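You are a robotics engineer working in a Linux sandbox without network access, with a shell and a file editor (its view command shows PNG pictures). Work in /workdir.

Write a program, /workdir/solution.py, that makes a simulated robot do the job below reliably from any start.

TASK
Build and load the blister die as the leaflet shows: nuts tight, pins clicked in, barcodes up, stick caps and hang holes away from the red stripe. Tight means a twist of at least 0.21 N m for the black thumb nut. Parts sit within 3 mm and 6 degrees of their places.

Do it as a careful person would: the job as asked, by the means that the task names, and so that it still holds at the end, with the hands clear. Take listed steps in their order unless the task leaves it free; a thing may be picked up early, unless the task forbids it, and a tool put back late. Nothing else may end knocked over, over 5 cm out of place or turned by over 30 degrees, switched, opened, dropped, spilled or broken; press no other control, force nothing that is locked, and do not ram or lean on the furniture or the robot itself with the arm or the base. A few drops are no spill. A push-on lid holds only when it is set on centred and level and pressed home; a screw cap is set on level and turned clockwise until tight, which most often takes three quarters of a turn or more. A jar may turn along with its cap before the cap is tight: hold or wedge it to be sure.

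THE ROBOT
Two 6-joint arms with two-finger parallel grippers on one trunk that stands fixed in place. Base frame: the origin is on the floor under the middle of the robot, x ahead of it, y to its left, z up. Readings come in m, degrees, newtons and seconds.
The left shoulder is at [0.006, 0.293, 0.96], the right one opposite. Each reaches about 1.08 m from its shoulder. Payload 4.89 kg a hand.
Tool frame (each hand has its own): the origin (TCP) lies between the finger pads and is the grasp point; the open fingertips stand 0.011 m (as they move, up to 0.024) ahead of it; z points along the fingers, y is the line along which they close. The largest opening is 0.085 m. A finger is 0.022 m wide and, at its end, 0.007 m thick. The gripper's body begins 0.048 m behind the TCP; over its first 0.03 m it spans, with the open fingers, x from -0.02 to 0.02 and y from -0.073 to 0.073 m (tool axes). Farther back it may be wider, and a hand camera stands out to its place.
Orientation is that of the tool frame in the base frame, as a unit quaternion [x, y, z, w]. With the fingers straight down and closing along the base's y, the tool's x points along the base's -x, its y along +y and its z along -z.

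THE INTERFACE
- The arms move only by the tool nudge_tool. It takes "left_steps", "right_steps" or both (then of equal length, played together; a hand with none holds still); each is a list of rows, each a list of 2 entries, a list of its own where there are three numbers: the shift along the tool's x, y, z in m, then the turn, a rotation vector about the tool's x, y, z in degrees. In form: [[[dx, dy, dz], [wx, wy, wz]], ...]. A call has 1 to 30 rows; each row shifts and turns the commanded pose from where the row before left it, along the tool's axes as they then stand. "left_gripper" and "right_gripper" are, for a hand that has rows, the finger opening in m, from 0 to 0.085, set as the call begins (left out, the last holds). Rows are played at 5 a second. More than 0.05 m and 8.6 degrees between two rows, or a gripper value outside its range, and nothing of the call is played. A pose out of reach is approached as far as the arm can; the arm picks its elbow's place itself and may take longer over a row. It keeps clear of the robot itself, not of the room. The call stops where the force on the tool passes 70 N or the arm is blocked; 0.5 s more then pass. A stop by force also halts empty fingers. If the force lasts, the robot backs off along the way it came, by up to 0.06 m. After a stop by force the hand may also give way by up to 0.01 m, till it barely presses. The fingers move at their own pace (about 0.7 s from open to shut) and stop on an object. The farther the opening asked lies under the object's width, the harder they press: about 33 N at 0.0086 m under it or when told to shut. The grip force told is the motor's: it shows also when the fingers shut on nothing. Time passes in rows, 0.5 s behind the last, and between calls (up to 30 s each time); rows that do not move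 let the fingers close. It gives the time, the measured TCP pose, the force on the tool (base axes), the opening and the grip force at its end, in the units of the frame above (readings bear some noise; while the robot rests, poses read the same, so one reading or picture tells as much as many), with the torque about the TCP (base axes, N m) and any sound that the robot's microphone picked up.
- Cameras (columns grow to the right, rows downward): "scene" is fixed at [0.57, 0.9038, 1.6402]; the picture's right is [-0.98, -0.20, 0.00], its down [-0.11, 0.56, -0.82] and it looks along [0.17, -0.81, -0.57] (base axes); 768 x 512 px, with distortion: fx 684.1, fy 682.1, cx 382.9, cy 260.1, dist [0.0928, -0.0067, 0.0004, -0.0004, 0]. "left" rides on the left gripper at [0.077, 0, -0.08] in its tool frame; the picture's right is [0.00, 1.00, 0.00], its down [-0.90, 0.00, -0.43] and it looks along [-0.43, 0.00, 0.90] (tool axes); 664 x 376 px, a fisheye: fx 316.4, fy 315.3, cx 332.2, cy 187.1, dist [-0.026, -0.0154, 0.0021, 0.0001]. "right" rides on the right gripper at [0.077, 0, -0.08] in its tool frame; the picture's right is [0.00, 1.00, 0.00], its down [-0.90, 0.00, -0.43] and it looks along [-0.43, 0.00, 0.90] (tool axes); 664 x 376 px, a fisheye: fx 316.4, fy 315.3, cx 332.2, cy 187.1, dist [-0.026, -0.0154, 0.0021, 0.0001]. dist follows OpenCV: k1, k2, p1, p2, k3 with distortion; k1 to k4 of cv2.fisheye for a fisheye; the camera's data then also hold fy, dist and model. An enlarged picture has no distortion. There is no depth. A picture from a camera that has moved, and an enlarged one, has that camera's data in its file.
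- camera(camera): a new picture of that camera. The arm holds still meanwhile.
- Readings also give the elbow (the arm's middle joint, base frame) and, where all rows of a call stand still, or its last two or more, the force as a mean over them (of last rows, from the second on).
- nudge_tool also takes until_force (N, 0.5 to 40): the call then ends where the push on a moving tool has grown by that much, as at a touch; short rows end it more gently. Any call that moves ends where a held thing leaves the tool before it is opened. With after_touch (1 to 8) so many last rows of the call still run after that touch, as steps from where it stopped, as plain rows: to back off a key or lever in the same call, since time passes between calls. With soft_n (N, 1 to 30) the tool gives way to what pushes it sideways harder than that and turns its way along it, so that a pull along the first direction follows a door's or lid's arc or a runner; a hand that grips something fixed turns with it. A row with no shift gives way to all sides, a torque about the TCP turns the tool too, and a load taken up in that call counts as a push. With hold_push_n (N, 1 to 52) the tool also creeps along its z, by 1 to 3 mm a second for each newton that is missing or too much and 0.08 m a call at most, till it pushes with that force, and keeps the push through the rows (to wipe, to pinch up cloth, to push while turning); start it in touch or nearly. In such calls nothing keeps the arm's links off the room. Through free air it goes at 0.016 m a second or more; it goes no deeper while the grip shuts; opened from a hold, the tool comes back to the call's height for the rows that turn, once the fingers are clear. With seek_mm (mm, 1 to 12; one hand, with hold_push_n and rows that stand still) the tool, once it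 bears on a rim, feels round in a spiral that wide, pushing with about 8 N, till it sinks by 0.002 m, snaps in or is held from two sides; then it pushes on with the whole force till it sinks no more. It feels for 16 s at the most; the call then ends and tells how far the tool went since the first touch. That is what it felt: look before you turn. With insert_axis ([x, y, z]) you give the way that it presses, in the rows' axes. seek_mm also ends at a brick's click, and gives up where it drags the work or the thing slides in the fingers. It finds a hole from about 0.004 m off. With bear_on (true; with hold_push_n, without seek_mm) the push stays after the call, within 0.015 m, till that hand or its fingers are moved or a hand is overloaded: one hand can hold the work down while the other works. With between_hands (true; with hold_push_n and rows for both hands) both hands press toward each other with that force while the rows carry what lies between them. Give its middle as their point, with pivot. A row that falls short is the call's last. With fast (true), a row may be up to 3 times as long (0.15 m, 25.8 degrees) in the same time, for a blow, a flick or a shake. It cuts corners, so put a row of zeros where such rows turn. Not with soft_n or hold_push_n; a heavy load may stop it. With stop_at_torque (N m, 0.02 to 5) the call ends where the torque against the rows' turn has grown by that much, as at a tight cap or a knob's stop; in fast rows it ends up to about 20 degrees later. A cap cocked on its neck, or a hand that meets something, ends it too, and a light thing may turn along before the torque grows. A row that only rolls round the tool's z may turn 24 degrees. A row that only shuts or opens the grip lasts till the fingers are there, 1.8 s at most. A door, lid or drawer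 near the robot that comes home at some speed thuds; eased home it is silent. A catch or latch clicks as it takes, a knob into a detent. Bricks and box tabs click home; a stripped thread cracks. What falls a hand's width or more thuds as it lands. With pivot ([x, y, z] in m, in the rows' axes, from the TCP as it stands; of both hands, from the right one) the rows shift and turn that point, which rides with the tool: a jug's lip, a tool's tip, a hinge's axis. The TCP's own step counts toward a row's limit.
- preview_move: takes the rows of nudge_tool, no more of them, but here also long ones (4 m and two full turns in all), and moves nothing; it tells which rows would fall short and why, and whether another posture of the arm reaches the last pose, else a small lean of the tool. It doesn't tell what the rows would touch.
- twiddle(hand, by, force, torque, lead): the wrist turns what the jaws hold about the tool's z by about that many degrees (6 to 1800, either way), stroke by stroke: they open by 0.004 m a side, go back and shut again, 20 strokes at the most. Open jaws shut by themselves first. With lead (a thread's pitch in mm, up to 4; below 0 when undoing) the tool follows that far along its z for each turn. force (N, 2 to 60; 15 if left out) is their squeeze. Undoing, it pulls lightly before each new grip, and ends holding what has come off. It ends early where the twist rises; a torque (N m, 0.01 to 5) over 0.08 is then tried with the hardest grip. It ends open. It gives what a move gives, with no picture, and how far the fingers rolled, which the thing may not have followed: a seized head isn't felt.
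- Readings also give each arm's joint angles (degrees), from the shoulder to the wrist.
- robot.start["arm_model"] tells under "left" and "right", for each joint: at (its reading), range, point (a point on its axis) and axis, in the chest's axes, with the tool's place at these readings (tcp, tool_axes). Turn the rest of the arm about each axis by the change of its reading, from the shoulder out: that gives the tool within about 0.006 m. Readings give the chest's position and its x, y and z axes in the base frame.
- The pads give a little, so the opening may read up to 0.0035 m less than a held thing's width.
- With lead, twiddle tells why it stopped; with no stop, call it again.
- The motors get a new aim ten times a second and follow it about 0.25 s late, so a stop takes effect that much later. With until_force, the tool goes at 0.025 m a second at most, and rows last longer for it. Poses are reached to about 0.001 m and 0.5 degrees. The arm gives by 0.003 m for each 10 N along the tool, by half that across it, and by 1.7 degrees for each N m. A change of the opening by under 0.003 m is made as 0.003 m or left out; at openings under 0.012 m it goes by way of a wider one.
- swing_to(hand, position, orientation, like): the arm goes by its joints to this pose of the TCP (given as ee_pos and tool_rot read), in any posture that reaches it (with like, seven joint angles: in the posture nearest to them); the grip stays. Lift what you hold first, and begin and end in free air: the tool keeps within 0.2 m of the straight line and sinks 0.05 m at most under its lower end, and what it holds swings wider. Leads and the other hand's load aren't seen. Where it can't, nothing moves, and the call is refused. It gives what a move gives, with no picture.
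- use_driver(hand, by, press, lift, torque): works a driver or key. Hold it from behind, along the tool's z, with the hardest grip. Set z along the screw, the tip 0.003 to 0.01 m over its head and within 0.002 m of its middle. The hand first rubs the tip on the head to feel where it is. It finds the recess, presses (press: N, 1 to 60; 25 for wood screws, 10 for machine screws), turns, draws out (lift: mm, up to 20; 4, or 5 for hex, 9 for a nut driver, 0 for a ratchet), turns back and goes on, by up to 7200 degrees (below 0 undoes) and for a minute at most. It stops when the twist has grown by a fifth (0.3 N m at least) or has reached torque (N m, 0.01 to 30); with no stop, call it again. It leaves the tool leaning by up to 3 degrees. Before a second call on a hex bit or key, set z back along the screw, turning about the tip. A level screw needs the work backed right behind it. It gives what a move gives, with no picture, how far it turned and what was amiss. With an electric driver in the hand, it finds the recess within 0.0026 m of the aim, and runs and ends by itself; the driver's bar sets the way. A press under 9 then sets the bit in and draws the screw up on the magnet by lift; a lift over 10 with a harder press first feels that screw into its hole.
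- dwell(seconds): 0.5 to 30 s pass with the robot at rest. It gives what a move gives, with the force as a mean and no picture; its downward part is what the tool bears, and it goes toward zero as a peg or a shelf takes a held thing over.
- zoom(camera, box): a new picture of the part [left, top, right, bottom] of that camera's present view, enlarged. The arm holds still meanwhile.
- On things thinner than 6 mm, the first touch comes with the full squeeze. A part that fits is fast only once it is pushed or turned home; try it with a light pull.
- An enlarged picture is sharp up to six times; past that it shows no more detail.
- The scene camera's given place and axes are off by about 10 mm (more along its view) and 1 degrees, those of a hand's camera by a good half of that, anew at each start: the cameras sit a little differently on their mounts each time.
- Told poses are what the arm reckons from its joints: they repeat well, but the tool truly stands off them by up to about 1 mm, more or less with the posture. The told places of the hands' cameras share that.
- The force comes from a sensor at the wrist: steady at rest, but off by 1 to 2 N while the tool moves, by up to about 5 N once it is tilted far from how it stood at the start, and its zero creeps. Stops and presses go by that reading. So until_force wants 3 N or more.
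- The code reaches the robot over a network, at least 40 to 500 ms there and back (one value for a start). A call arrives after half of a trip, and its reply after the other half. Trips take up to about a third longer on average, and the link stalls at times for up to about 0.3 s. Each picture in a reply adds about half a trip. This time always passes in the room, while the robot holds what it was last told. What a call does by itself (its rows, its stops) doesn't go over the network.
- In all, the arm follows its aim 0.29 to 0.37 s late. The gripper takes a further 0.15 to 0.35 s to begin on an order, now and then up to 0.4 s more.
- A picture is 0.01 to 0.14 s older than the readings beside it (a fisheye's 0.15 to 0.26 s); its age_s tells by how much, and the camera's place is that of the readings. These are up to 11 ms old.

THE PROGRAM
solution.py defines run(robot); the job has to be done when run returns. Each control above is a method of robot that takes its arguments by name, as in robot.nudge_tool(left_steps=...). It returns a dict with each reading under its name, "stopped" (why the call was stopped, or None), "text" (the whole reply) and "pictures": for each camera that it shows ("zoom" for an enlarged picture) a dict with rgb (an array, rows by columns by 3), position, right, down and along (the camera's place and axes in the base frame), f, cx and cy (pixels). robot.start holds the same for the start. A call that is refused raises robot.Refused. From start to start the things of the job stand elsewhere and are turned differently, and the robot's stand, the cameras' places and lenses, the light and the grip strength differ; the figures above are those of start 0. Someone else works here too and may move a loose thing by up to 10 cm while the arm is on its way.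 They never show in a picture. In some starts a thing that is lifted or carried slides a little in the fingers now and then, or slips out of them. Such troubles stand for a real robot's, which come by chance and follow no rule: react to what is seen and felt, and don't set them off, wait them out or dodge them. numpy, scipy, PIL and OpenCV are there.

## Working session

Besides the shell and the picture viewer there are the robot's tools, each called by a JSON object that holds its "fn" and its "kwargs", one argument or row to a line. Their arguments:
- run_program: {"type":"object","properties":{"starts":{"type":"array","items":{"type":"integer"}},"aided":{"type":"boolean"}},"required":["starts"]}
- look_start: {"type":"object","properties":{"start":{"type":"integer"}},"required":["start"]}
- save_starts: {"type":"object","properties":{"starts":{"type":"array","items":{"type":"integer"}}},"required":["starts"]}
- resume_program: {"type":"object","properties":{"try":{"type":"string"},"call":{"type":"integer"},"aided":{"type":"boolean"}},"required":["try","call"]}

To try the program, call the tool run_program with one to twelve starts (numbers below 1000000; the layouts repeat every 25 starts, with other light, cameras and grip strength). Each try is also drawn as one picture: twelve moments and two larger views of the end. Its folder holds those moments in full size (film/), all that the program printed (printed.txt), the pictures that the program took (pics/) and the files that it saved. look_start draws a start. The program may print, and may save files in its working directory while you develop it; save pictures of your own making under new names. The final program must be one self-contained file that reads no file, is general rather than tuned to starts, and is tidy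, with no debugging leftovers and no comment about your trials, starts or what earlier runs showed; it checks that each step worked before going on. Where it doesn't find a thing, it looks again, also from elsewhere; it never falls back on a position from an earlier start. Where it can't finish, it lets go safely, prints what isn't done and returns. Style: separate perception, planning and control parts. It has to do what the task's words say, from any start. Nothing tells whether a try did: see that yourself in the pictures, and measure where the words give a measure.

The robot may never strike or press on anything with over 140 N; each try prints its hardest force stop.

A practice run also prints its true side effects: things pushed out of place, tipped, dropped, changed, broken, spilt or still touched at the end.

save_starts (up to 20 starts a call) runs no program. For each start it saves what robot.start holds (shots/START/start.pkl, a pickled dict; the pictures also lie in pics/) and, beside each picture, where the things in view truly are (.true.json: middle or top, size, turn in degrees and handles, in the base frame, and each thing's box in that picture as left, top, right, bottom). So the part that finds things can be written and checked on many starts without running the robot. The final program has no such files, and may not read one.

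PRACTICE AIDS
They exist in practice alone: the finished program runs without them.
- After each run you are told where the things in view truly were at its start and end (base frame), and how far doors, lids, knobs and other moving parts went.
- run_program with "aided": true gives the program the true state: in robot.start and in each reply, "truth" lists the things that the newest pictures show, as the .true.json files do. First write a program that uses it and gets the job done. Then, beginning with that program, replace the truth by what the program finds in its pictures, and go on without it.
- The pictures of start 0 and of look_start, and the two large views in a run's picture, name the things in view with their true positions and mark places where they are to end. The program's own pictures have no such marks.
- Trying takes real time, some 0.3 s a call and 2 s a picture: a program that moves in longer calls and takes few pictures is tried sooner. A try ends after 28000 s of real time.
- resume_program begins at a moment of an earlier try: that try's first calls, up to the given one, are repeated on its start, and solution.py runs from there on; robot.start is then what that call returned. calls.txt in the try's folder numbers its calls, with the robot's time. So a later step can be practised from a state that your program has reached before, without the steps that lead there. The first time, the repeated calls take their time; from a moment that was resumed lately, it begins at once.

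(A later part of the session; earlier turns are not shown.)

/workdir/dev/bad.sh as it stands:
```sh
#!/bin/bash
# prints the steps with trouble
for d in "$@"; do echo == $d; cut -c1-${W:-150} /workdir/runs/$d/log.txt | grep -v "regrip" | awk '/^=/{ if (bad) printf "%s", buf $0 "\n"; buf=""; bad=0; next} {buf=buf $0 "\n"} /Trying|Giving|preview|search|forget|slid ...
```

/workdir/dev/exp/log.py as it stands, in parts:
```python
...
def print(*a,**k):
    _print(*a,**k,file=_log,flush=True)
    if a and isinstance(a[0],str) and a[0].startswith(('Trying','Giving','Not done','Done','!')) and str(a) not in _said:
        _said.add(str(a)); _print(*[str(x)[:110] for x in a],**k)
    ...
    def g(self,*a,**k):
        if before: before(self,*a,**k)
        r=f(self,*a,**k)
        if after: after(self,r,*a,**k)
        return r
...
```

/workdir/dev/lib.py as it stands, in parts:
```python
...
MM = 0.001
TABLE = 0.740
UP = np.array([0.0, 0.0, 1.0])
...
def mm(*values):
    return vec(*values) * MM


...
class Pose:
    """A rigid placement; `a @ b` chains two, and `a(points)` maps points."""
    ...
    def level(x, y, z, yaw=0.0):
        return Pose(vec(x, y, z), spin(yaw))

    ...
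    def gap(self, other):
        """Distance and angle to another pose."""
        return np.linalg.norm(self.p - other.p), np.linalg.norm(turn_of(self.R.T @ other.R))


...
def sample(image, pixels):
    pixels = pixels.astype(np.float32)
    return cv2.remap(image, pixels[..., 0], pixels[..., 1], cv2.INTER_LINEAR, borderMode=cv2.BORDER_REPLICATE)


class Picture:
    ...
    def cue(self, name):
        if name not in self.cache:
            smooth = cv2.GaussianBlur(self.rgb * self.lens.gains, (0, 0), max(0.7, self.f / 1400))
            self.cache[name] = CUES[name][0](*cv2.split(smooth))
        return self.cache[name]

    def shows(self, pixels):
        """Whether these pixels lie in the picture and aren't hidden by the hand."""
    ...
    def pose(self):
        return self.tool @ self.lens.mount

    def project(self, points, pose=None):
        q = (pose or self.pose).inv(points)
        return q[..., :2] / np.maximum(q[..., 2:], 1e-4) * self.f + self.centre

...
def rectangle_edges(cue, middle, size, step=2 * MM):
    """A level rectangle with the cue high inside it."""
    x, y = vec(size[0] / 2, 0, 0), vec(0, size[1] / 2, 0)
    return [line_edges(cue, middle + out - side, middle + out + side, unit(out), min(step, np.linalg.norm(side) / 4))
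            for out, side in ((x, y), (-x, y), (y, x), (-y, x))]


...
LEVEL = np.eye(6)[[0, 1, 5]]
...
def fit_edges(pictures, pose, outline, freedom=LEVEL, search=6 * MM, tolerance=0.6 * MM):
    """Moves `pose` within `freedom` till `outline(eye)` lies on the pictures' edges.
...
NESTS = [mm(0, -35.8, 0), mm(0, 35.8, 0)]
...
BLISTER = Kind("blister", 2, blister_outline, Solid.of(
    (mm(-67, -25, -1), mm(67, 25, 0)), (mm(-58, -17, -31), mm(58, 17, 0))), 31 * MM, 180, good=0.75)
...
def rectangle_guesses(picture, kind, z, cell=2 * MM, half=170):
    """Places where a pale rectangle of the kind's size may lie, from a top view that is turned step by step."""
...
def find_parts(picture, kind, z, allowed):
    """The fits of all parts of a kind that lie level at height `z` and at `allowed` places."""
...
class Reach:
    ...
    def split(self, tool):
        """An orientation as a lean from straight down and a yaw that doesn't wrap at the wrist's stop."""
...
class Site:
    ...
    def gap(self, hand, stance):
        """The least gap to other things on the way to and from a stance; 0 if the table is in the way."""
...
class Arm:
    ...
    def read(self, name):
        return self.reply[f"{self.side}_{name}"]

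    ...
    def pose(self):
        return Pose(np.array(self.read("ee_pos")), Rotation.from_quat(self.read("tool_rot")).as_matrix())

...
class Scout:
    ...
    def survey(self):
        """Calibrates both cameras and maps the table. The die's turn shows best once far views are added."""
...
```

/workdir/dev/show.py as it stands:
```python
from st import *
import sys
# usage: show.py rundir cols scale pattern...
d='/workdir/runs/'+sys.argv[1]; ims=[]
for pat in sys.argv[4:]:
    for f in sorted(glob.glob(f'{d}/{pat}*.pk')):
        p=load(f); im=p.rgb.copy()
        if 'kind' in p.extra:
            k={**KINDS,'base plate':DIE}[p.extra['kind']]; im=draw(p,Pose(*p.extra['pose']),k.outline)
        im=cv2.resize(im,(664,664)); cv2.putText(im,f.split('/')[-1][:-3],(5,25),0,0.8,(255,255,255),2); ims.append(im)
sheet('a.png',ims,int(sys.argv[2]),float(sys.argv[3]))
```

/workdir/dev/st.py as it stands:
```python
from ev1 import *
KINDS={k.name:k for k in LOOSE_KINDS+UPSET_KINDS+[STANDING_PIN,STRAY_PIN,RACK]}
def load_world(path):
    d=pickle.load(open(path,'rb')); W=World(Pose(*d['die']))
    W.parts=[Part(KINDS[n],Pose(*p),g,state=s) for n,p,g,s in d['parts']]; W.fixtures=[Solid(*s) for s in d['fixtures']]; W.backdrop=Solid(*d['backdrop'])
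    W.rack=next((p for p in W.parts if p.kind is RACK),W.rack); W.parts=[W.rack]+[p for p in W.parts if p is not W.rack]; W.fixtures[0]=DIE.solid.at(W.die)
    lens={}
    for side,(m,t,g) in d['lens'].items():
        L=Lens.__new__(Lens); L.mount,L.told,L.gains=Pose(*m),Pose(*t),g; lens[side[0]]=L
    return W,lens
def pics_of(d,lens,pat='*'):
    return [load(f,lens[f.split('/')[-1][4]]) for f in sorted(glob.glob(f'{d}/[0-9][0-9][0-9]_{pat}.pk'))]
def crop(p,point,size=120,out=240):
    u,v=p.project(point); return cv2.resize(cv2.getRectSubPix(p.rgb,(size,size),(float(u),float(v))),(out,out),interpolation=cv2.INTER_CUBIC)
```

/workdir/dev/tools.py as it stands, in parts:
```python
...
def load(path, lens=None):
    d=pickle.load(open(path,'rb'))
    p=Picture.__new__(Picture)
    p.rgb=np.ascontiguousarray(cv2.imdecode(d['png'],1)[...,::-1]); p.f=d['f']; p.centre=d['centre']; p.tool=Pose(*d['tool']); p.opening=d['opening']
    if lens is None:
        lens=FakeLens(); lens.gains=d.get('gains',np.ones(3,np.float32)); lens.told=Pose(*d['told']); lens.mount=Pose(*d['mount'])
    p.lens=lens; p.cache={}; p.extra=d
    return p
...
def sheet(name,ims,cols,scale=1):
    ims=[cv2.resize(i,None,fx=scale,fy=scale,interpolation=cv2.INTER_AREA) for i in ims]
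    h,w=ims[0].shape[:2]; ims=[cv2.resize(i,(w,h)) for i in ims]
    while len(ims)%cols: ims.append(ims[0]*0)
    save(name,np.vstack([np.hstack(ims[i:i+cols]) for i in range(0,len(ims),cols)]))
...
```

```bash
cd /workdir/dev; cat src/50_kin.py src/57_relay.py src/60_paths.py; N=60 W=170 ./bad.sh 034_start213
```

```text
# ----------------------------------------------------------------------------
# Planning: reach
# ----------------------------------------------------------------------------

class Reach:
    """Closed-form reach of one arm."""
    STRETCH, FOLD, ROLL_LIMIT, WRIST_BEND = 0.817, 0.25, 175.0, 0.42
    WRIST_ASIDE, WRIST_AHEAD, TOOL_LENGTH = 0.134, 0.100, 0.242
    HOUSINGS = Solid.of((mm(-160, -42, -42), mm(50, 42, 42)), (mm(-145, -60, -45), mm(-55, 190, 45)))

    def __init__(self, start, side):
        self.sign = 1.0 if side == "right" else -1.0
        self.base = np.array(start["arm_model"][side]["point"][0]) + start["chest position"]

    def wrist(self, tool):
        """The wrist's middle, the direction of the link that leads to it, and the arm's bearing."""
        middle = tool.p - self.TOOL_LENGTH * tool.R[:, 2]
        aside = np.degrees(np.arcsin(min(1.0, self.WRIST_ASIDE / np.hypot(*(middle - self.base)[:2]))))
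        swing = bearing(middle - self.base) - self.sign * aside
        return middle, unit(cross(tool.R[:, 2], heading(swing + 90))), swing

    def solve(self, tool):
        """Shoulder-to-forearm-end distance, the wrist's roll (counter-clockwise from above), the arm's bearing."""
        middle, link, swing = self.wrist(tool)
        line, ahead = middle - self.WRIST_AHEAD * link - self.base, -tool.R[:, 0]
        roll = np.degrees(np.arctan2(cross(ahead, link) @ tool.R[:, 2], link @ ahead))
        return np.hypot(line @ heading(swing), line[2]), roll, swing

    def with_wrist(self, body, tool):
        """A body that rides with the tool, set at that pose; with the wrist's housings if they come low."""
        if tool.lean < 35:
            return body.at(tool)
        middle, link, swing = self.wrist(tool)
        inward = -self.sign * heading(swing + 90)
        housings = self.HOUSINGS.at(Pose(middle, np.stack([link, inward, cross(link, inward)], 1)))
        return Solid.union([body.at(tool), housings])

    def margin(self, tool):
        """How far the pose lies inside the arm's reach; negative outside it, past the wrist's stop or straight."""
        stretch, roll, swing = self.solve(tool)
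        bend = np.linalg.norm(cross(tool.R[:, 2], heading(swing + 90)))
        return min(self.STRETCH - stretch, stretch - self.FOLD, (self.ROLL_LIMIT - abs(roll)) * 2 * MM,
                   (bend - self.WRIST_BEND) * 0.2)

    def split(self, tool):
        """An orientation as a lean from straight down and a yaw that doesn't wrap at the wrist's stop."""
        axis = tool.R[:, 2]
        hinge = cross(-UP, axis)
        lean = hinge / max(np.linalg.norm(hinge), 1e-9) * np.degrees(np.arctan2(np.linalg.norm(hinge), -axis[2]))
        yaw = bearing((turn(-lean) @ tool.R @ HAND_DOWN)[:, 0])
        _, roll, swing = self.solve(tool)
        return lean, swing + roll + wrap(yaw - swing - roll)

    def line(self, start, end, shift, angle):
        """Poses along a straight move in steps of at most this size, turning the way round that the wrist allows."""
        (lean0, yaw0), (lean1, yaw1) = self.split(start), self.split(end)
        least = max(start.gap(end)[0] / shift, np.hypot(np.linalg.norm(lean1 - lean0), yaw1 - yaw0) / angle)
        for steps in count(int(least) + 1):
            poses = [Pose(start.p + t * (end.p - start.p),
                          turn(lean0 + t * (lean1 - lean0)) @ spin(yaw0 + t * (yaw1 - yaw0)) @ HAND_DOWN)
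                     for t in np.arange(1, steps + 1) / steps]
            if all(a.gap(b)[1] <= angle for a, b in zip([start] + poses, poses)):
                return poses

# ----------------------------------------------------------------------------
# Planning: handing a part on by way of the table, and clearing the way to it
# ----------------------------------------------------------------------------

def table_places(world, part, kind, room=12 * MM):
    """Poses on the bare table, with so much room round them, for a part that is to lie as this kind; handiest first."""
    obstacles = world.obstacles(part)
    side = np.sign(world.die.inv(part.pose.p)[1])
    spots = [mm(x, y, 0) for x in range(-200, 120, 25) for y in range(-500, 501, 25)]
    spots.sort(key=lambda spot: np.linalg.norm(spot - mm(-150, 200 * side, 0)))
    yaws = sorted(range(-180, 180, 30), key=abs) if kind.period else [0]
    on_table = world.table.grown(mm(-30, -150, 100))
    from_edge = 30 * MM if kind.rolls else min(kind.solid.halves[0, 0], 30 * MM)
    for spot in spots:
        middle = world.die(spot) * vec(1, 1, 0) + UP * (TABLE + kind.height)
        if obstacles.distance(middle) > 30 * MM and on_table.distance(middle) < -from_edge:
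            for pose in (Pose(middle, world.die.R @ spin(yaw)) for yaw in yaws if -90 <= yaw < 90 or kind.period > 180):
                if kind.solid.at(pose).clearance(obstacles) > room:
                    yield pose


def block_places(world, card):
    """Poses for a card on a card block, as it can't be taken up from the bare table; the nearest first."""
    obstacles = world.obstacles(card)
    parts = Solid.union(part.solid for part in world.parts if part is not card)
    blocks = [block for block in world.fixtures[1:] if len(block.middles) == 1]
    for block in sorted(blocks, key=lambda block: block.distance(card.pose.p)):
        middle = Pose(block.middles[0], block.axes[0]).at_height(world.heights(CARD)[0])
        for x, yaw in product((0, 18, -18, 35, -35), sorted(range(-180, 180, 30), key=abs)):
            pose = middle @ Pose.level(x * MM, 0, 0, yaw)
            solid = CARD.solid.at(pose)
            if min(solid.clearance(parts), solid.shifted(UP * 5 * MM).clearance(obstacles)) > 4 * MM:
                yield pose


def plan_relay(reaches, world, part, onward, keep_clear=Solid.of(), tries=150):
    """The stop to which some arm can take a part so that the first arm can go on from there; or None.

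    `onward` gives the first arm's plan from a stop, or None."""
    kind = part.kind if part.kind.righted else part.kind.family
    able = [source for source in (Site.source(reach, world, part) for reach in reaches) if source.first_stance()]
    places = block_places(world, part) if kind is CARD else table_places(world, part, kind)
    plans = []
    for pose in islice((pose for pose in places if kind.solid.at(pose).clearance(keep_clear) > 0), tries * bool(able)):
        stops = {reach: Site(reach, world, kind, pose, part) for reach in reaches}
        plan = None if stops[reaches[0]].exit.any() else onward(stops[reaches[0]])
        for source in able if plan else []:
            if transfer := plan_transfer(source, stops[source.reach], part.failed):
                plans.append((transfer.cost + plan.cost, stops[source.reach]))
        if len(plans) >= 12:
            break
    return min(plans, key=lambda plan: plan[0])[1] if plans else None


def plan_clearance(reaches, world, part):
    """A loose neighbour that keeps the hands from a part, and a stop for it out of the way; or None."""
    room = part.solid.grown(mm(27, 27, 60))
    neighbours = [other for other in world.loose(*LOOSE_KINDS, *UPSET_KINDS, STRAY_PIN)
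                  if other is not part and other.solid.clearance(room) < 28 * MM]
    neighbours.sort(key=lambda other: other.solid.clearance(part.solid))
    for other in neighbours:
        if any(Site.source(reach, world, part, other).first_stance() for reach in reaches):
            if stop := plan_relay(reaches, world, other, Site.first_stance, room):
                return other, stop
    return None


def plan_rescue(reaches, world):
    """A part that the built die would keep the hands from, and a stop for it farther off; or None."""
    future, room = world.once_built(), BUILT_DIE.grown(35 * MM).at(world.die)
    for part in world.loose(*PLAIN_KINDS):
        if not any(Site.source(reach, future, part).first_stance() for reach in reaches):
            if part.solid.clearance(room) < 0 and (stop := plan_relay(reaches, world, part, Site.first_stance, room)):
                return part, stop
    return None


def plan_errand(reaches, world, parts, targets):
    """Which part to take next and where to: one of `parts` to a target or to a stop, or one in the way; or None.

    What has fallen on the die has to go first. Then the easiest goes, but for pins beside the rack, which get hard
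    to reach as it fills."""
    def onward(source, failed=()):
        return next(filter(None, (plan_transfer(source, target, failed) for target in targets)), None)

    def rank(part):
        from_rack = np.linalg.norm(world.rack_holes - part.pose.p, axis=1).min()
        return not (part.kind.family is PIN and from_rack < 90 * MM), direct[part].cost if direct[part] else np.inf

    parts = [part for part in parts if world.is_on_die(part)] or parts
    direct = {part: onward(Site.source(reaches[0], world, part), part.failed) for part in parts}
    for part in sorted(parts, key=rank):
        if target := direct[part].target if direct[part] else plan_relay(reaches, world, part, onward):
            return part, target
    return next(filter(None, (plan_clearance(reaches, world, part) for part in parts)), None)


# ----------------------------------------------------------------------------
# Planning: views and routes
# ----------------------------------------------------------------------------

CRUISE = TABLE + 95 * MM        # nothing of an empty hand comes lower than this on a longer move
LOW_CRUISE = TABLE + 50 * MM    # nor of a loaded one, which keeps low so that a slip does no harm


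def view_of(reach, lens, world, target, yaw, slant, distance):
    """A tool pose from which the camera faces `target`, leaning outward as far as the reach needs; or None."""
    hinge = np.cross(-UP, unit((target - reach.base) * vec(1, 1, 0)))
    hand = Solid.of(*hand_boxes(0.085))
    for lean in range(0, 60, 5):
        tool = Pose(vec(0, 0, 0), turn(hinge * lean) @ hand_pose(target, yaw, slant).R)
        tool = tool.shifted(target - (tool @ lens.mount)(UP * distance))
        if (reach.margin(tool) > 10 * MM and hand.at(tool).corners[:, 2].min() > CRUISE - 10 * MM
                and hand.at(tool).clearance(world.backdrop) > 15 * MM):
            return tool
    return None


def line_is_clear(reach, body, room, start, end, gap):
    """Whether a straight move stays within reach and keeps `gap` from the room, or what its ends leave of it."""
    gap = min(gap, *(reach.with_wrist(body, pose).clearance(room) - 2 * MM for pose in (start, end)))
    margin = min(0.0, reach.margin(start), reach.margin(end)) - 1 * MM
    return all(reach.margin(pose) > margin and reach.with_wrist(body, pose).clearance(room) > gap
               for pose in reach.line(start, end, 20 * MM, 6.0))


def inward_lift(reach, world, body, tool):
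    """Two waypoints that take `body` up from near the table's edge and away from it; None if there is no room."""
    inward, room = -125 * MM - world.die.inv(tool.p)[0], world.obstacles()
    way = [tool.raised(15 * MM), tool.raised(HOVER).shifted(inward * world.die.R[:, 0])]
    gaps = (reach.with_wrist(body, pose).clearance(room) for pose in reach.line(*way, 10 * MM, 6.0))
    return way if inward > 20 * MM and min(map(reach.margin, way)) > 3 * MM and min(gaps) > 6 * MM else None


def routes(reach, world, body, start, end, loaded):
    """Lists of waypoints that take `body`, given in the tool frame, from start to end by a clear way."""
    def waypoint(pose, lift, pull):
        """Above a pose and nearer to the robot; a load stays over the table."""
        if loaded:
            pull = np.clip(world.die.inv(pose.p)[0] + 190 * MM, 0.0, pull)
        lift += max(0.0, floor - body.at(pose).corners[:, 2].min())
        return pose.shifted(UP * lift + pull * unit((reach.base - pose.p) * vec(1, 1, 0)))

    room, floor = Solid.union([world.table, world.obstacles()]), LOW_CRUISE if loaded else CRUISE
    distance, angle = start.gap(end)
    if distance < 50 * MM and angle < 30 and line_is_clear(reach, body, room, start, end, 10 * MM):
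        yield [end]
    for lift, pull in sorted(product((0, 0.025, 0.05, 0.08, 0.12), (0, 0.03, 0.07, 0.15)), key=sum):
        waypoints = [start, waypoint(start, lift, pull), waypoint(end, lift, pull), end]
        lowest = min(body.at(pose).corners[:, 2].min() for pose in reach.line(*waypoints[1:3], 40 * MM, 10.0))
        if (lowest > floor - 10 * MM and min(reach.margin(pose) for pose in waypoints[1:3]) > 0
                and all(line_is_clear(reach, body, room, a, b, 15 * MM) for a, b in zip(waypoints, waypoints[1:]))):
            yield waypoints[1:]

== 034_start213
  rack True [ 0.  -0.1  0. ] [0. 0. 0.]
  seen 27 guide pin [ 1.8 -1.8  0. ] 2.4 (1.00 1.00)
  seen 28 guide pin [0.1 0.2 0. ] 0.2 (0.98 1.00)
take guide pin right t=137.5 pic=28 at [129. 171.  -6.] yaw -101 lean 24 w 11.8 cost 0.8+0.4 
  feel t=140.1 d=[-0.5  0.2  1. ] r=[-0.1 -0.3 -0.1] w=18.1 g=0.0 F=[-0.1  1.7  1.7]
  shut w=11.6 g=38.9
    [151.8] w=0.0 g=31.1 ['stopped in row 2 (right hand): the held thing left the tool
  move trouble the right arm was stopped in row 2 (right hand): the held thing left the tool
Trying again: the right arm was stopped in row 2 (right hand): the held thing left the tool
recover right [-136.  -99.   29.] load False
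  forget guide pin held [-155.  -90.   12.] pic 28
  examine [-154.  -89.   -8.] pic 29
  pin_at [-159.  -88.    8.] [ 0.02 -0.01  1.  ] stray guide pin
  scan guide pin True pic 33 179.6
  rack True [-1.4  0.9  0. ] [ 0.  0. -1.]
  seen 35 stray guide pin [ 0.3  0.1 -0. ] 0.1 (0.95 1.00)
  seen 36 stray guide pin [-0.4  0.3 -0. ] -0.0 (1.00 1.00)
take stray guide pin right t=192.2 pic=36 at [-159.  -88.   -0.] yaw -31 lean 0 w 11.8 cost 1.0+0.9 
  feel t=194.8 d=[ 0.1  0.2 -0.1] r=[ 0.1 -0.3  0. ] w=17.3 g=0.1 F=[ 0.5 -0.1  0.8]
  shut w=11.9 g=38.8
lay down at [-150. -150.   -6.]
  feel t=210.0 d=[0.3 0.8 9. ] r=[-0.5  0.1  0.3] w=11.9 g=39.1 F=[0.1 0.  2. ]
  seen 37 guide pin [0. 0. 0.] -0.0 (0.00 1.00)
  forget guide pin loose [-150. -150.   -6.] pic 37
  examine [-152. -133.   -8.] pic 38
  pin_at [-152. -132.   -6.] [-0.52  0.86  0.01] guide pin
  scan guide pin True pic 42 249.4
  take: plan anew 249.4 42
  seen 43 guide pin [ 0.2 -0.7  0. ] 0.2 (0.96 1.00)
  seen 44 guide pin [-0.1  0.3  0. ] 0.0 (0.95 1.00)
take guide pin right t=261.5 pic=44 at [-148. -139.   -6.] yaw 121 lean 24 w 11.8 cost 0.8+1.7 
  feel t=264.4 d=[-0.2 -0.1  1. ] r=[0.2 0.2 0. ] w=18.1 g=0.0 F=[-0.6 -1.1  1.2]
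  shut w=11.9 g=38.7
  inward lift [-157. -124.   29.] [-125. -124.   74.]
  feel t=276.6 d=[ 0.3 -0.  -0.4] r=[-0.  -0.1 -0.1] w=11.9 g=39.3 F=[-0.1  1.  -1.3]
  seen 45 standing guide pin [0.1 0.2 0. ] 0.0 (1.00 0.78)
= rack_pins True 281.1 pic 45
  rack True [-1.4  1.4  0. ] [ 0.  0. -1.]
  seen 55 guide pin [-0.6  0.8  0. ] -0.1 (1.00 1.00)
  seen 56 guide pin [0.  0.2 0. ] -0.5 (1.00 1.00)
take guide pin right t=385.1 pic=56 at [ 45. 140.  -6.] yaw 79 lean 12 w 11.8 cost 0.2+1.2 
  feel t=387.7 d=[-0.1 -0.6  1. ] r=[ 0.1 -0.3 -0.2] w=18.1 g=0.4 F=[ 0.2 -1.4  1.9]
  shut w=11.9 g=38.7
    [401.8] w=0.0 g=29.7 ['stopped in row 8 (right hand): the held thing left the tool
  move trouble the right arm was stopped in row 8 (right hand): the held thing left the tool
Trying again: the right arm was stopped in row 8 (right hand): the held thing left the tool
recover right [-175.   27.   39.] load False
  forget guide pin held [-156.   19.   27.] pic 56
  examine [-133.   19.   -8.] pic 57
  pin_at [-139.   19.    6.] [ 1.   -0.03 -0.01] stray guide pin
  scan guide pin True pic 61 432.4
  rack True [-1.4  1.6  0. ] [ 0.   0.  -1.1]
  seen 63 stray guide pin [1.1 0.9 0. ] 0.3 (0.89 1.00)
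  seen 64 stray guide pin [-0.4 -0.1  0. ] -0.1 (0.89 1.00)
take stray guide pin left t=453.2 pic=64 at [-147.   20.    6.] yaw -2 lean 0 w 11.8 cost 1.0+1.8 
  feel t=455.7 d=[-0.7  0.3  2.2] r=[-0.3  0.  -0. ] w=18.1 g=0.1 F=[-1.   0.1  3. ]
  shut w=11.9 g=38.7
lay down at [-150.  200.   -6.]
  feel t=471.3 d=[ 0.5 -0.4  0.9] r=[-0.3 -0.2  0.4] w=11.9 g=38.8 F=[-1.3 -0.6  2.7]
  seen 65 guide pin [1.  2.8 0. ] 0.6 (0.94 1.00)
```

```bash
cd /workdir/dev; grep -n -i -A3 "blister" /workdir/runs/034_start213/log.txt | cut -c1-150 | head -70; echo; grep -h "shut w=4" /workdir/runs/03[0-4]*/log.txt | sort | uniq -c | sort -k1,1nr | awk '{print $3,$4}' | sed 's/w=//;s/g=//' | sort -n | awk '{printf "%s/%s ", $1,$2}'; python show.py 034_start216 3 0.6 107 108 109 110 111 112 
```

```text
267:  seen 130 blister [0.2 0.3 0. ] -0.0 (1.00 1.00)
268:  seen 131 blister [-0.1 -0.2  0. ] 0.0 (1.00 1.00)
269:take blister right t=1517.3 pic=131 at [-141. -215.   19.] yaw 14 lean 0 w 50.0 cost 0.0+0.1 
270-  feel t=1519.9 d=[ 0.4  0.  -0. ] r=[-0.4  0.1 -0.4] w=56.4 g=0.0 F=[-1.1 -0.3  0.2]
271-    [1521.9] w=46.7 g=1.2 ['stopped in row 1 (right hand): the held thing left the tool; the commanded pose is now the']
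272-  shut w=44.3 g=3.2
--
274:  seen 133 blister [-0.3  0.6  0. ] -0.1 (0.77 1.00)
275:= load_blister True 1542.6 pic 133
276:  seen 134 blister [ 0.7 -0.3  0. ] 0.0 (1.00 1.00)
277:  seen 135 blister [-0.2 -0.1  0. ] -0.0 (1.00 1.00)
278:take blister right t=1554.5 pic=135 at [-175. -351.   19.] yaw 74 lean 0 w 50.0 cost 0.0+0.4 
279-  feel t=1557.0 d=[-0.4 -0.1 -0.6] r=[ 0.3  0.1 -0. ] w=56.4 g=0.0 F=[-0.9 -0.2  0.3]
280-  shut w=45.1 g=3.4
281-    [1563.2] w=44.3 g=0.1 ['stopped in row 4 (right hand): the held thing left the tool; the commanded pose is now the']
282:Trying again: a blister has slipped out of the fingers
283-recover right [-176. -351.   92.] load False
284:  forget blister held [-176. -351.   79.] pic 135
285:  add blister [-178. -349.   19.] 76 pic 136
286:  scan blister True pic 136 1573.5
287:  seen 137 blister [ 0.3 -0.1  0. ] 0.2 (0.64 1.00)
288:  forget blister loose [-178. -349.   19.] pic 137
289:  add blister [-178. -349.   19.] 76 pic 138
290:  scan blister True pic 138 1585.8
291-  take: plan anew 1585.8 138
292:  seen 139 blister [0.1 0.  0. ] 0.2 (0.67 1.00)
293:  forget blister loose [-178. -349.   19.] pic 139
294:  add blister [-178. -349.   19.] 76 pic 140
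295:  scan blister True pic 140 1598.2
296-  take: plan anew 1598.2 140
297:  seen 141 blister [0.1 0.1 0. ] 0.3 (0.74 1.00)
298:  forget blister loose [-178. -349.   19.] pic 141
299:  add blister [-178. -349.   19.] 76 pic 142
300:  scan blister True pic 142 1610.5
301-  take: plan anew 1610.5 142
302:  seen 143 blister [ 0.3 -0.1  0. ] 0.3 (0.73 1.00)
303:  forget blister loose [-178. -349.   19.] pic 143
304:  add blister [-178. -349.   19.] 76 pic 144
305:  scan blister True pic 144 1623.0
306-  take: plan anew 1623.0 144
307:  seen 145 blister [ 0.3 -0.1  0. ] 0.2 (0.67 1.00)
308:  forget blister loose [-178. -349.   19.] pic 145
309:  add blister [-178. -349.   19.] 76 pic 146
310:  scan blister True pic 146 1635.7
311-  take: plan anew 1635.7 146
312:  seen 147 blister [ 0.3 -0.1  0. ] 0.2 (0.70 1.00)
313:  forget blister loose [-178. -349.   19.] pic 147
314:  add blister [-178. -349.   19.] 76 pic 148
315:  scan blister True pic 148 1647.8
316-  take: plan anew 1647.8 148
317:  seen 149 blister [-0.1  0.2  0. ] 0.2 (0.64 1.00)
318:  forget blister loose [-178. -349.   19.] pic 149
319:  add blister [-178. -349.   19.] 76 pic 150
320:  scan blister True pic 150 1659.9
321-  take: plan anew 1659.9 150
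322:  seen 151 blister [ 0.3 -0.   0. ] 0.2 (0.69 1.00)
323:  forget blister loose [-178. -349.   19.] pic 151
324:  add blister [-178. -349.   19.] 76 pic 152
325:  scan blister True pic 152 1672.0
326-  take: plan anew 1672.0 152
327:  seen 153 blister [ 0.2 -0.   0. ] 0.2 (0.71 1.00)
328:  forget blister loose [-178. -349.   19.] pic 153
329:  add blister [-178. -349.   19.] 76 pic 154
330:  scan blister True pic 154 1684.2
331-  take: plan anew 1684.2 154
332:  seen 155 blister [0.3 0.  0. ] 0.2 (0.67 1.00)
333:  forget blister loose [-178. -349.   19.] pic 155
334:  add blister [-178. -349.   19.] 76 pic 156
335:  scan blister True pic 156 1696.4
336-  take: plan anew 1696.4 156

41.1/28.1 41.2/26.8 43.2/7.7 43.7/3.6 43.7/6.1 44.0/3.9 44.0/4.6 44.1/4.3 44.3/3.2 44.3/5.4 44.4/2.0 44.4/3.7 44.4/5.1 44.4/5.8 44.5/4.1 44.5/4.7 44.5/5.4 44.5/5.5 44.6/6.1 44.7/4.5 44.8/2.9 44.8/4.0 44.9/3.7 44.9/3.8 45.1/2.9 45.1/3.1 45.1/3.4 45.1/3.8 45.1/3.9 45.1/4.2 45.1/4.3 45.2/2.0 45.2/2.7 45.2/3.5 45.2/3.7 45.2/3.8 45.2/4.0 45.2/4.1 45.2/4.3 45.3/2.9 45.5/4.2 45.6/3.0 45.6/3.3 45.6/3.6 45.6/3.8 46.5/2.4 47.1/1.8 47.3/0.9 49.9/1.8 
```

View /workdir/out/a.png

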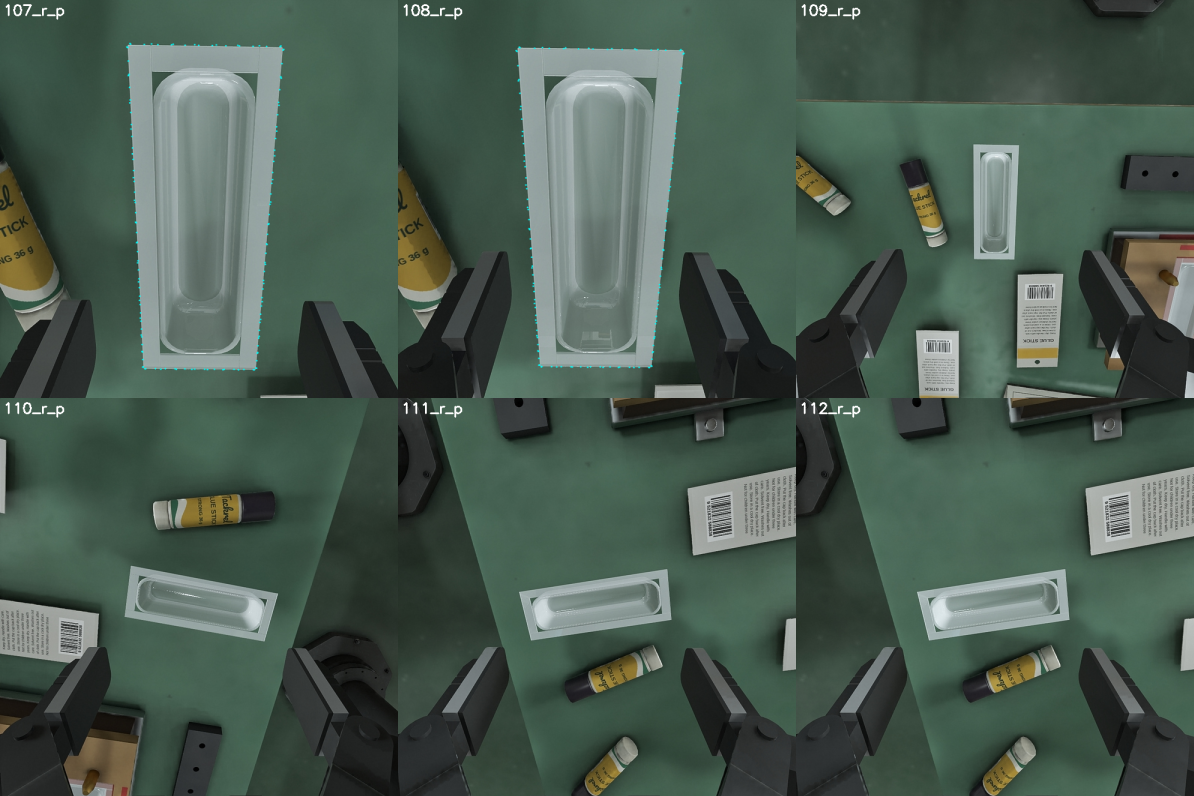

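```bash
cd /workdir/dev; cat > t24.py <<'EOF'
from st import *
import sys
def outl(L,Wd):
    return lambda eye: rectangle_edges("white", mm(0, 0, 0), mm(L, Wd), 4 * MM)+ rectangle_edges("red", mm(0, 0, 0), mm(L+.4, Wd+.4), 8 * MM)
def measure(ps,pose,free=LEVEL):
    res=[]
    for Wd in np.arange(42,52,1.0):
        P,s=fit_edges(ps,pose,outl(134,Wd),free,5*MM); res.append((Wd,round(s,2),round((P.p[2]-pose.p[2])*1000,1),round(P.lean,1)))
    return res
d='/workdir/runs/034_start216'
W,lens=load_world(sorted(glob.glob(d+'/t14*.st'))[0])
p=load(glob.glob(d+'/108*.pk')[0],lens['r']); pose=Pose(*p.extra['pose'])
print('before',measure([p],pose))
ps=[load(glob.glob(d+f'/{n}*.pk')[0],lens['r']) for n in (109,110,111)]
for q in ps: print(measure([q],pose)); print([ (f.share,f.sight) for f in find_parts(q,BLISTER,TABLE+BLISTER.height,lambda g:True)], [g[0].gap(pose) for g in rectangle_guesses(q,BLISTER,TABLE+BLISTER.height)])
print('all',measure(ps,pose,np.eye(6)))
d='/workdir/runs/034_start213'
W,lens=load_world(sorted(glob.glob(d+'/t15*.st'))[0])
for n in (135,137,139,141):
    p=load(glob.glob(d+f'/{n}*.pk')[0],lens['r']); pose=Pose(*p.extra['pose'])
    print(n,measure([p],pose))
EOF
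python t24.py; sed -n 1,40p /workdir/runs/034_start216/printed.txt | cut -c1-200
```

```text
before [(np.float64(42.0), np.float64(0.83), np.float64(0.0), 0.0), (np.float64(43.0), np.float64(0.64), np.float64(0.0), 0.0), (np.float64(44.0), np.float64(0.64), np.float64(0.0), 0.0), (np.float64(45.0), np.float64(0.64), np.float64(0.0), 0.0), (np.float64(46.0), np.float64(0.64), np.float64(0.0), 0.0), (np.float64(47.0), np.float64(0.64), np.float64(0.0), 0.0), (np.float64(48.0), np.float64(0.64), np.float64(0.0), 0.0), (np.float64(49.0), np.float64(0.93), np.float64(0.0), 0.0), (np.float64(50.0), np.float64(1.0), np.float64(0.0), 0.0), (np.float64(51.0), np.float64(0.64), np.float64(0.0), 0.0)]
[(np.float64(42.0), np.float64(0.63), np.float64(0.0), 0.0), (np.float64(43.0), np.float64(0.63), np.float64(0.0), 0.0), (np.float64(44.0), np.float64(0.64), np.float64(0.0), 0.0), (np.float64(45.0), np.float64(0.64), np.float64(0.0), 0.0), (np.float64(46.0), np.float64(0.64), np.float64(0.0), 0.0), (np.float64(47.0), np.float64(0.64), np.float64(0.0), 0.0), (np.float64(48.0), np.float64(1.0), np.float64(0.0), 0.0), (np.float64(49.0), np.float64(1.0), np.float64(0.0), 0.0), (np.float64(50.0), np.float64(0.64), np.float64(0.0), 0.0), (np.float64(51.0), np.float64(0.62), np.float64(0.0), 0.0)]
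[] [(np.float64(0.0008493527954259507), np.float64(0.5251192936013966)), (np.float64(0.43118256176268394), np.float64(90.52511929360139)), (np.float64(0.4295761312419039), np.float64(90.52511929360139)), (np.float64(0.33817282794456704), np.float64(9.525119293601396)), (np.float64(0.2879603792823587), np.float64(93.5251192936014)), (np.float64(0.33373508873114915), np.float64(3.5251192936013958))]
[(np.float64(42.0), np.float64(0.64), np.float64(0.0), 0.0), (np.float64(43.0), np.float64(0.63), np.float64(0.0), 0.0), (np.float64(44.0), np.float64(0.64), np.float64(0.0), 0.0), (np.float64(45.0), np.float64(0.64), np.float64(0.0), 0.0), (np.float64(46.0), np.float64(0.64), np.float64(0.0), 0.0), (np.float64(47.0), np.float64(0.64), np.float64(0.0), 0.0), (np.float64(48.0), np.float64(1.0), np.float64(0.0), 0.0), (np.float64(49.0), np.float64(1.0), np.float64(0.0), 0.0), (np.float64(50.0), np.float64(0.64), np.float64(0.0), 0.0), (np.float64(51.0), np.float64(0.62), np.float64(0.0), 0.0)]
[] [(np.float64(0.0011797338518933246), np.float64(0.5251192936013966)), (np.float64(0.2392427449098938), np.float64(93.5251192936014)), (np.float64(0.23062961538450819), np.float64(99.52511929360142)), (np.float64(0.29509151233721137), np.float64(3.5251192936013958)), (np.float64(0.06524789258384753), np.float64(87.52511929360138)), (np.float64(0.16533705346698482), np.float64(0.5251192936013966))]
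[(np.float64(42.0), np.float64(0.63), np.float64(0.0), 0.0), (np.float64(43.0), np.float64(0.64), np.float64(0.0), 0.0), (np.float64(44.0), np.float64(0.64), np.float64(0.0), 0.0), (np.float64(45.0), np.float64(0.64), np.float64(0.0), 0.0), (np.float64(46.0), np.float64(0.64), np.float64(0.0), 0.0), (np.float64(47.0), np.float64(0.64), np.float64(0.0), 0.0), (np.float64(48.0), np.float64(1.0), np.float64(0.0), 0.0), (np.float64(49.0), np.float64(1.0), np.float64(0.0), 0.0), (np.float64(50.0), np.float64(0.64), np.float64(0.0), 0.0), (np.float64(51.0), np.float64(0.62), np.float64(0.0), 0.0)]
[] [(np.float64(0.0010342796850376064), np.float64(0.5251192936013966)), (np.float64(0.2929664814369713), np.float64(171.52511929360142)), (np.float64(0.3493267262253422), np.float64(90.52511929360139)), (np.float64(0.2528897626506878), np.float64(171.52511929360142))]
all [(np.float64(42.0), np.float64(0.64), np.float64(0.1), 0.4), (np.float64(43.0), np.float64(0.64), np.float64(0.1), 0.4), (np.float64(44.0), np.float64(0.69), np.float64(0.0), 0.2), (np.float64(45.0), np.float64(0.69), np.float64(0.1), 0.2), (np.float64(46.0), np.float64(0.73), np.float64(2.9), 6.4), (np.float64(47.0), np.float64(1.0), np.float64(1.4), 0.3), (np.float64(48.0), np.float64(1.0), np.float64(0.3), 0.7), (np.float64(49.0), np.float64(1.0), np.float64(-0.4), 0.7), (np.float64(50.0), np.float64(0.85), np.float64(-1.7), 4.2), (np.float64(51.0), np.float64(0.67), np.float64(-2.8), 6.5)]
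135 [(np.float64(42.0), np.float64(0.84), np.float64(0.0), 0.0), (np.float64(43.0), np.float64(0.65), np.float64(0.0), 0.0), (np.float64(44.0), np.float64(0.64), np.float64(0.0), 0.0), (np.float64(45.0), np.float64(0.64), np.float64(0.0), 0.0), (np.float64(46.0), np.float64(0.36), np.float64(0.0), 0.0), (np.float64(47.0), np.float64(0.64), np.float64(0.0), 0.0), (np.float64(48.0), np.float64(0.64), np.float64(0.0), 0.0), (np.float64(49.0), np.float64(0.64), np.float64(0.0), 0.0), (np.float64(50.0), np.float64(1.0), np.float64(0.0), 0.0), (np.float64(51.0), np.float64(0.72), np.float64(0.0), 0.0)]
137 [(np.float64(42.0), np.float64(0.7), np.float64(0.0), 0.0), (np.float64(43.0), np.float64(0.63), np.float64(0.0), 0.0), (np.float64(44.0), np.float64(0.64), np.float64(0.0), 0.0), (np.float64(45.0), np.float64(0.64), np.float64(0.0), 0.0), (np.float64(46.0), np.float64(0.64), np.float64(0.0), 0.0), (np.float64(47.0), np.float64(0.64), np.float64(0.0), 0.0), (np.float64(48.0), np.float64(1.0), np.float64(0.0), 0.0), (np.float64(49.0), np.float64(1.0), np.float64(0.0), 0.0), (np.float64(50.0), np.float64(0.64), np.float64(0.0), 0.0), (np.float64(51.0), np.float64(0.62), np.float64(0.0), 0.0)]
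139 [(np.float64(42.0), np.float64(0.77), np.float64(0.0), 0.0), (np.float64(43.0), np.float64(0.63), np.float64(0.0), 0.0), (np.float64(44.0), np.float64(0.64), np.float64(0.0), 0.0), (np.float64(45.0), np.float64(0.64), np.float64(0.0), 0.0), (np.float64(46.0), np.float64(0.64), np.float64(0.0), 0.0), (np.float64(47.0), np.float64(0.64), np.float64(0.0), 0.0), (np.float64(48.0), np.float64(0.7), np.float64(0.0), 0.0), (np.float64(49.0), np.float64(1.0), np.float64(0.0), 0.0), (np.float64(50.0), np.float64(0.67), np.float64(0.0), 0.0), (np.float64(51.0), np.float64(0.62), np.float64(0.0), 0.0)]
141 [(np.float64(42.0), np.float64(0.78), np.float64(0.0), 0.0), (np.float64(43.0), np.float64(0.63), np.float64(0.0), 0.0), (np.float64(44.0), np.float64(0.64), np.float64(0.0), 0.0), (np.float64(45.0), np.float64(0.64), np.float64(0.0), 0.0), (np.float64(46.0), np.float64(0.64), np.float64(0.0), 0.0), (np.float64(47.0), np.float64(0.64), np.float64(0.0), 0.0), (np.float64(48.0), np.float64(0.72), np.float64(0.0), 0.0), (np.float64(49.0), np.float64(1.0), np.float64(0.0), 0.0), (np.float64(50.0), np.float64(0.73), np.float64(0.0), 0.0), (np.float64(51.0), np.float64(0.62), np.float64(0.0), 0.0)]
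Trying again: the fingers didn't shut on a blister as they should
Trying again: a glue stick doesn't sit where it should
Giving up: no glue stick can be reached
Not done: glue stick 2 of 2, card 1 of 2, card 2 of 2
```

```bash
cd /workdir/runs/034_start216; ls | grep -v "\.pk\|\.st" | head -20; awk '$0 ~ /14(4[0-9]|5[0-2])\.[0-9]/' calls.txt | cut -c1-260 | head -20
```

```text
calls.txt
film
film.png
log.txt
pics
printed.txt
solution.py
836 1440.2 s nudge_tool
837 1441.6 s nudge_tool
838 1443.0 s nudge_tool
839 1443.4 s zoom
840 1445.8 s nudge_tool
841 1447.4 s nudge_tool
842 1449.0 s nudge_tool
843 1450.4 s nudge_tool
844 1452.2 s nudge_tool
845 1452.6 s preview_move
```

```bash
cd /workdir/dev; grep -n "blister" /workdir/runs/034_start216/log.txt | head -8; grep -h "seen.*blister" /workdir/runs/034_start21[579]/log.txt; python - <<'EOF'
from st import *
ims=[]
for d,n in (('034_start216','106'),('034_start216','114'),('034_start216','115'),('034_start213','133')):
    p=load(glob.glob(f'/workdir/runs/{d}/{n}*.pk')[0]); ims.append(cv2.resize(p.rgb,(664,664)))
sheet('a.png',ims,2,0.9)
EOF
```

```text
211:  seen 103 blister [0.2 0.4 0. ] 0.0 (1.00 1.00)
212:  seen 104 blister [-0.3 -0.2  0. ] -0.0 (1.00 1.00)
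213:take blister right t=1407.1 pic=104 at [-115. -194.   19.] yaw 5 lean 0 w 50.0 cost 0.0+0.1 
217:  seen 106 blister [ 0.3 -0.2  0. ] -0.0 (0.71 1.00)
218:= load_blister True 1431.6 pic 106
219:  seen 107 blister [ 0.2 -0.   0. ] 0.0 (1.00 1.00)
220:  seen 108 blister [-0.1  0.2  0. ] 0.0 (1.00 1.00)
221:take blister right t=1443.0 pic=108 at [-122. -266.   19.] yaw -1 lean 0 w 50.0 cost 0.0+0.1 
  seen 109 blister [ 0.3 -0.7  0. ] 0.1 (1.00 1.00)
  seen 110 blister [-0.1  0.1  0. ] -0.0 (0.99 1.00)
  seen 112 blister [ 0.4 -0.8  0. ] 0.0 (0.74 1.00)
  seen 113 blister [0.1 0.2 0. ] 0.0 (1.00 1.00)
  seen 114 blister [0.2 0.3 0. ] 0.0 (1.00 1.00)
  seen 116 blister [ 0.3 -1.   0. ] 0.2 (0.75 1.00)
  seen 102 blister [-0.1 -0.1  0. ] -0.0 (1.00 1.00)
  seen 103 blister [ 0.  -0.1  0. ] 0.0 (1.00 1.00)
  seen 105 blister [-1.3  1.2  0. ] -0.1 (0.76 1.00)
  seen 106 blister [-0.2 -0.2  0. ] 0.0 (1.00 1.00)
  seen 107 blister [ 0.1 -0.   0. ] -0.0 (1.00 1.00)
  seen 109 blister [-0.8  1.4  0. ] -0.0 (0.52 1.00)
  seen 106 blister [-0.5  0.2  0. ] -0.0 (1.00 1.00)
  seen 107 blister [0.1 0.1 0. ] -0.0 (1.00 1.00)
  seen 109 blister [ 0.6 -0.6  0. ] -0.4 (0.74 1.00)
  seen 110 blister [ 0.2 -0.   0. ] -0.0 (1.00 1.00)
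  seen 111 blister [ 0.  -0.1  0. ] 0.0 (1.00 1.00)
  seen 113 blister [-0.5  0.2  0. ] -0.1 (0.78 1.00)
```

View /workdir/out/a.png

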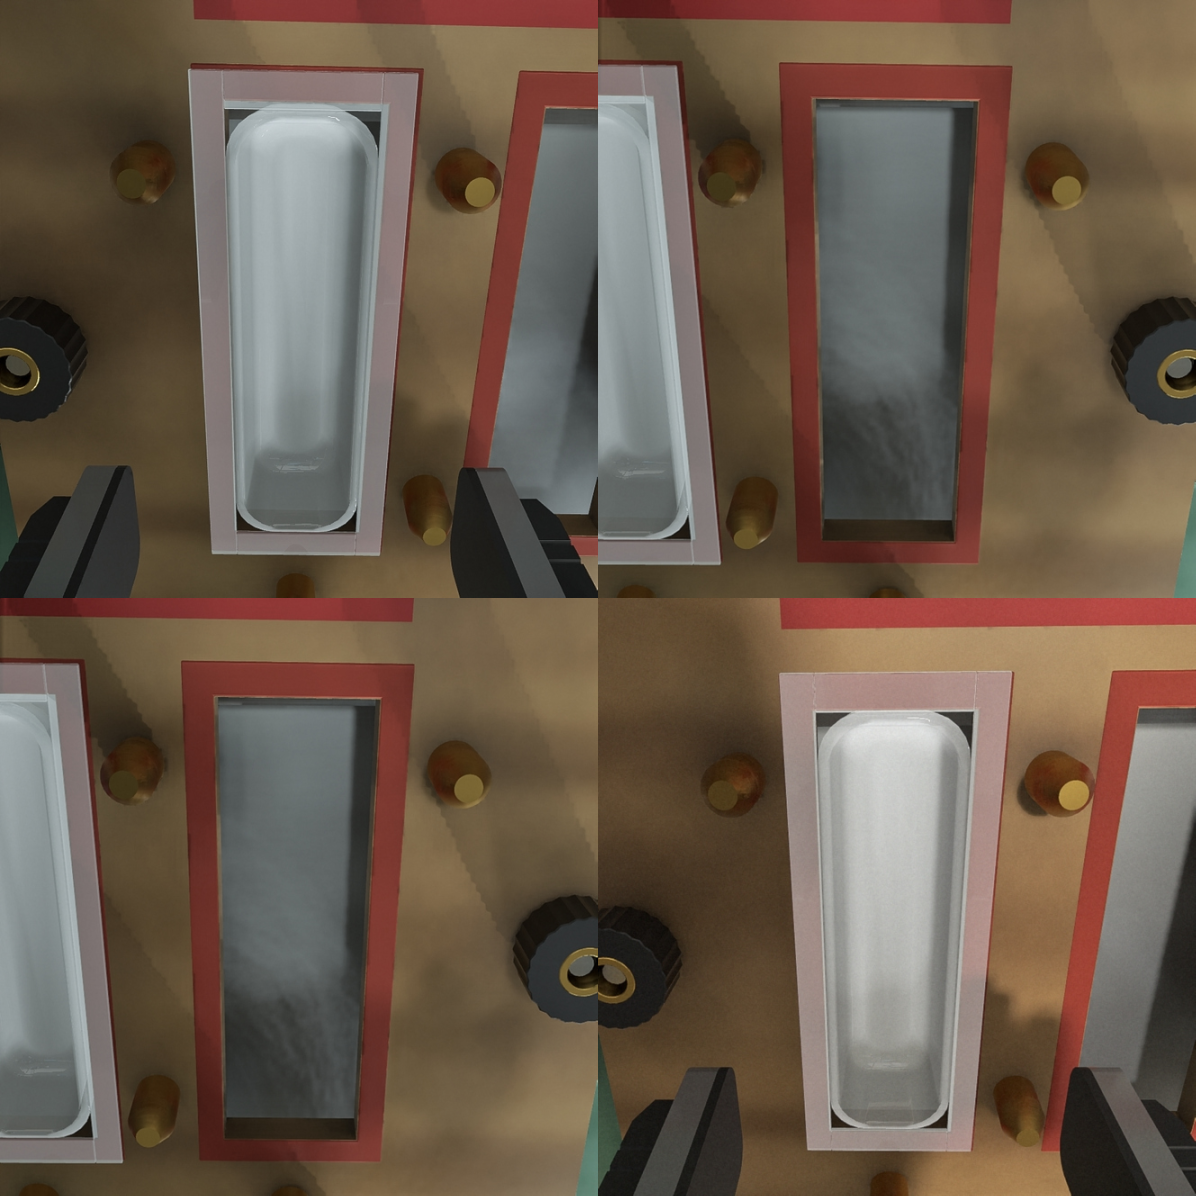

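```bash
cd /workdir/dev; cat > t25.py <<'EOF'
from st import *
import re
def redness(p,pose):
    rim=np.concatenate([e.points for e in rectangle_edges("red",mm(0,0,0),mm(126,42))])
    px=p.project(pose(rim)); ok=p.shows(px)
    if ok.mean()<0.3: return None
    return np.percentile(sample(p.cue("red"),px[ok][None]),[10,50,90]).round(2)
full=[];empty=[]
for d in sorted(glob.glob('/workdir/runs/03[1-4]_*')):
    try: W,lens=load_world(d+'/survey.st')
    except Exception as e: continue
    seen=[]
    for m in re.finditer(r'seen (\d+) blister',open(d+'/log.txt').read()):
        f=glob.glob(f'{d}/{int(m[1]):03d}_*.pk')
        if not f: continue
        p=load(f[0],lens[f[0].split('/')[-1][4]]); pose=Pose(*p.extra['pose'])
        if abs(pose.p[2]-0.787)<0.002:
            r=redness(p,pose)
            if r is not None: full.append((r[1],r[2],d[-12:],m[1]))
    for m in list(re.finditer(r'seen (\d+) nest board',open(d+'/log.txt').read()))[-1:]:
        f=glob.glob(f'{d}/{int(m[1]):03d}_*.pk')
        p=load(f[0],lens[f[0].split('/')[-1][4]])
        for n in NESTS:
            r=redness(p,W.die@Pose.level(*(n+UP*35*MM)))
            if r is not None: empty.append((r[1],r[0],d[-12:],m[1]))
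full.sort(); empty.sort()
print(len(full),[(float(a),float(b),c,e) for a,b,c,e in full[:2]+full[-8:]]); print(len(empty),[(float(a),float(b),c,e) for a,b,c,e in empty[:5]+empty[-2:]])
EOF
python t25.py
```

```text
54 [(0.04, 0.07, '031_start111', '111'), (0.04, 0.08, '032_start203', '115'), (0.08, 0.09, '034_start223', '108'), (0.08, 0.1, '031_start121', '131'), (0.08, 0.1, '034_start223', '112'), (0.08, 0.11, '034_start230', '112'), (0.08, 0.11, '034_start230', '116'), (0.09, 0.1, '032_start220', '108'), (0.37, 0.38, '034_start216', '114'), (0.37, 0.38, '034_start216', '115')]
60 [(0.33, 0.26, '032_start203', '76'), (0.33, 0.31, '032_start204', '63'), (0.34, 0.29, '031_start111', '72'), (0.34, 0.33, '031_start124', '59'), (0.34, 0.33, '034_start217', '69'), (0.39, 0.38, '034_start237', '84'), (0.4, 0.39, '034_start230', '73')]
```

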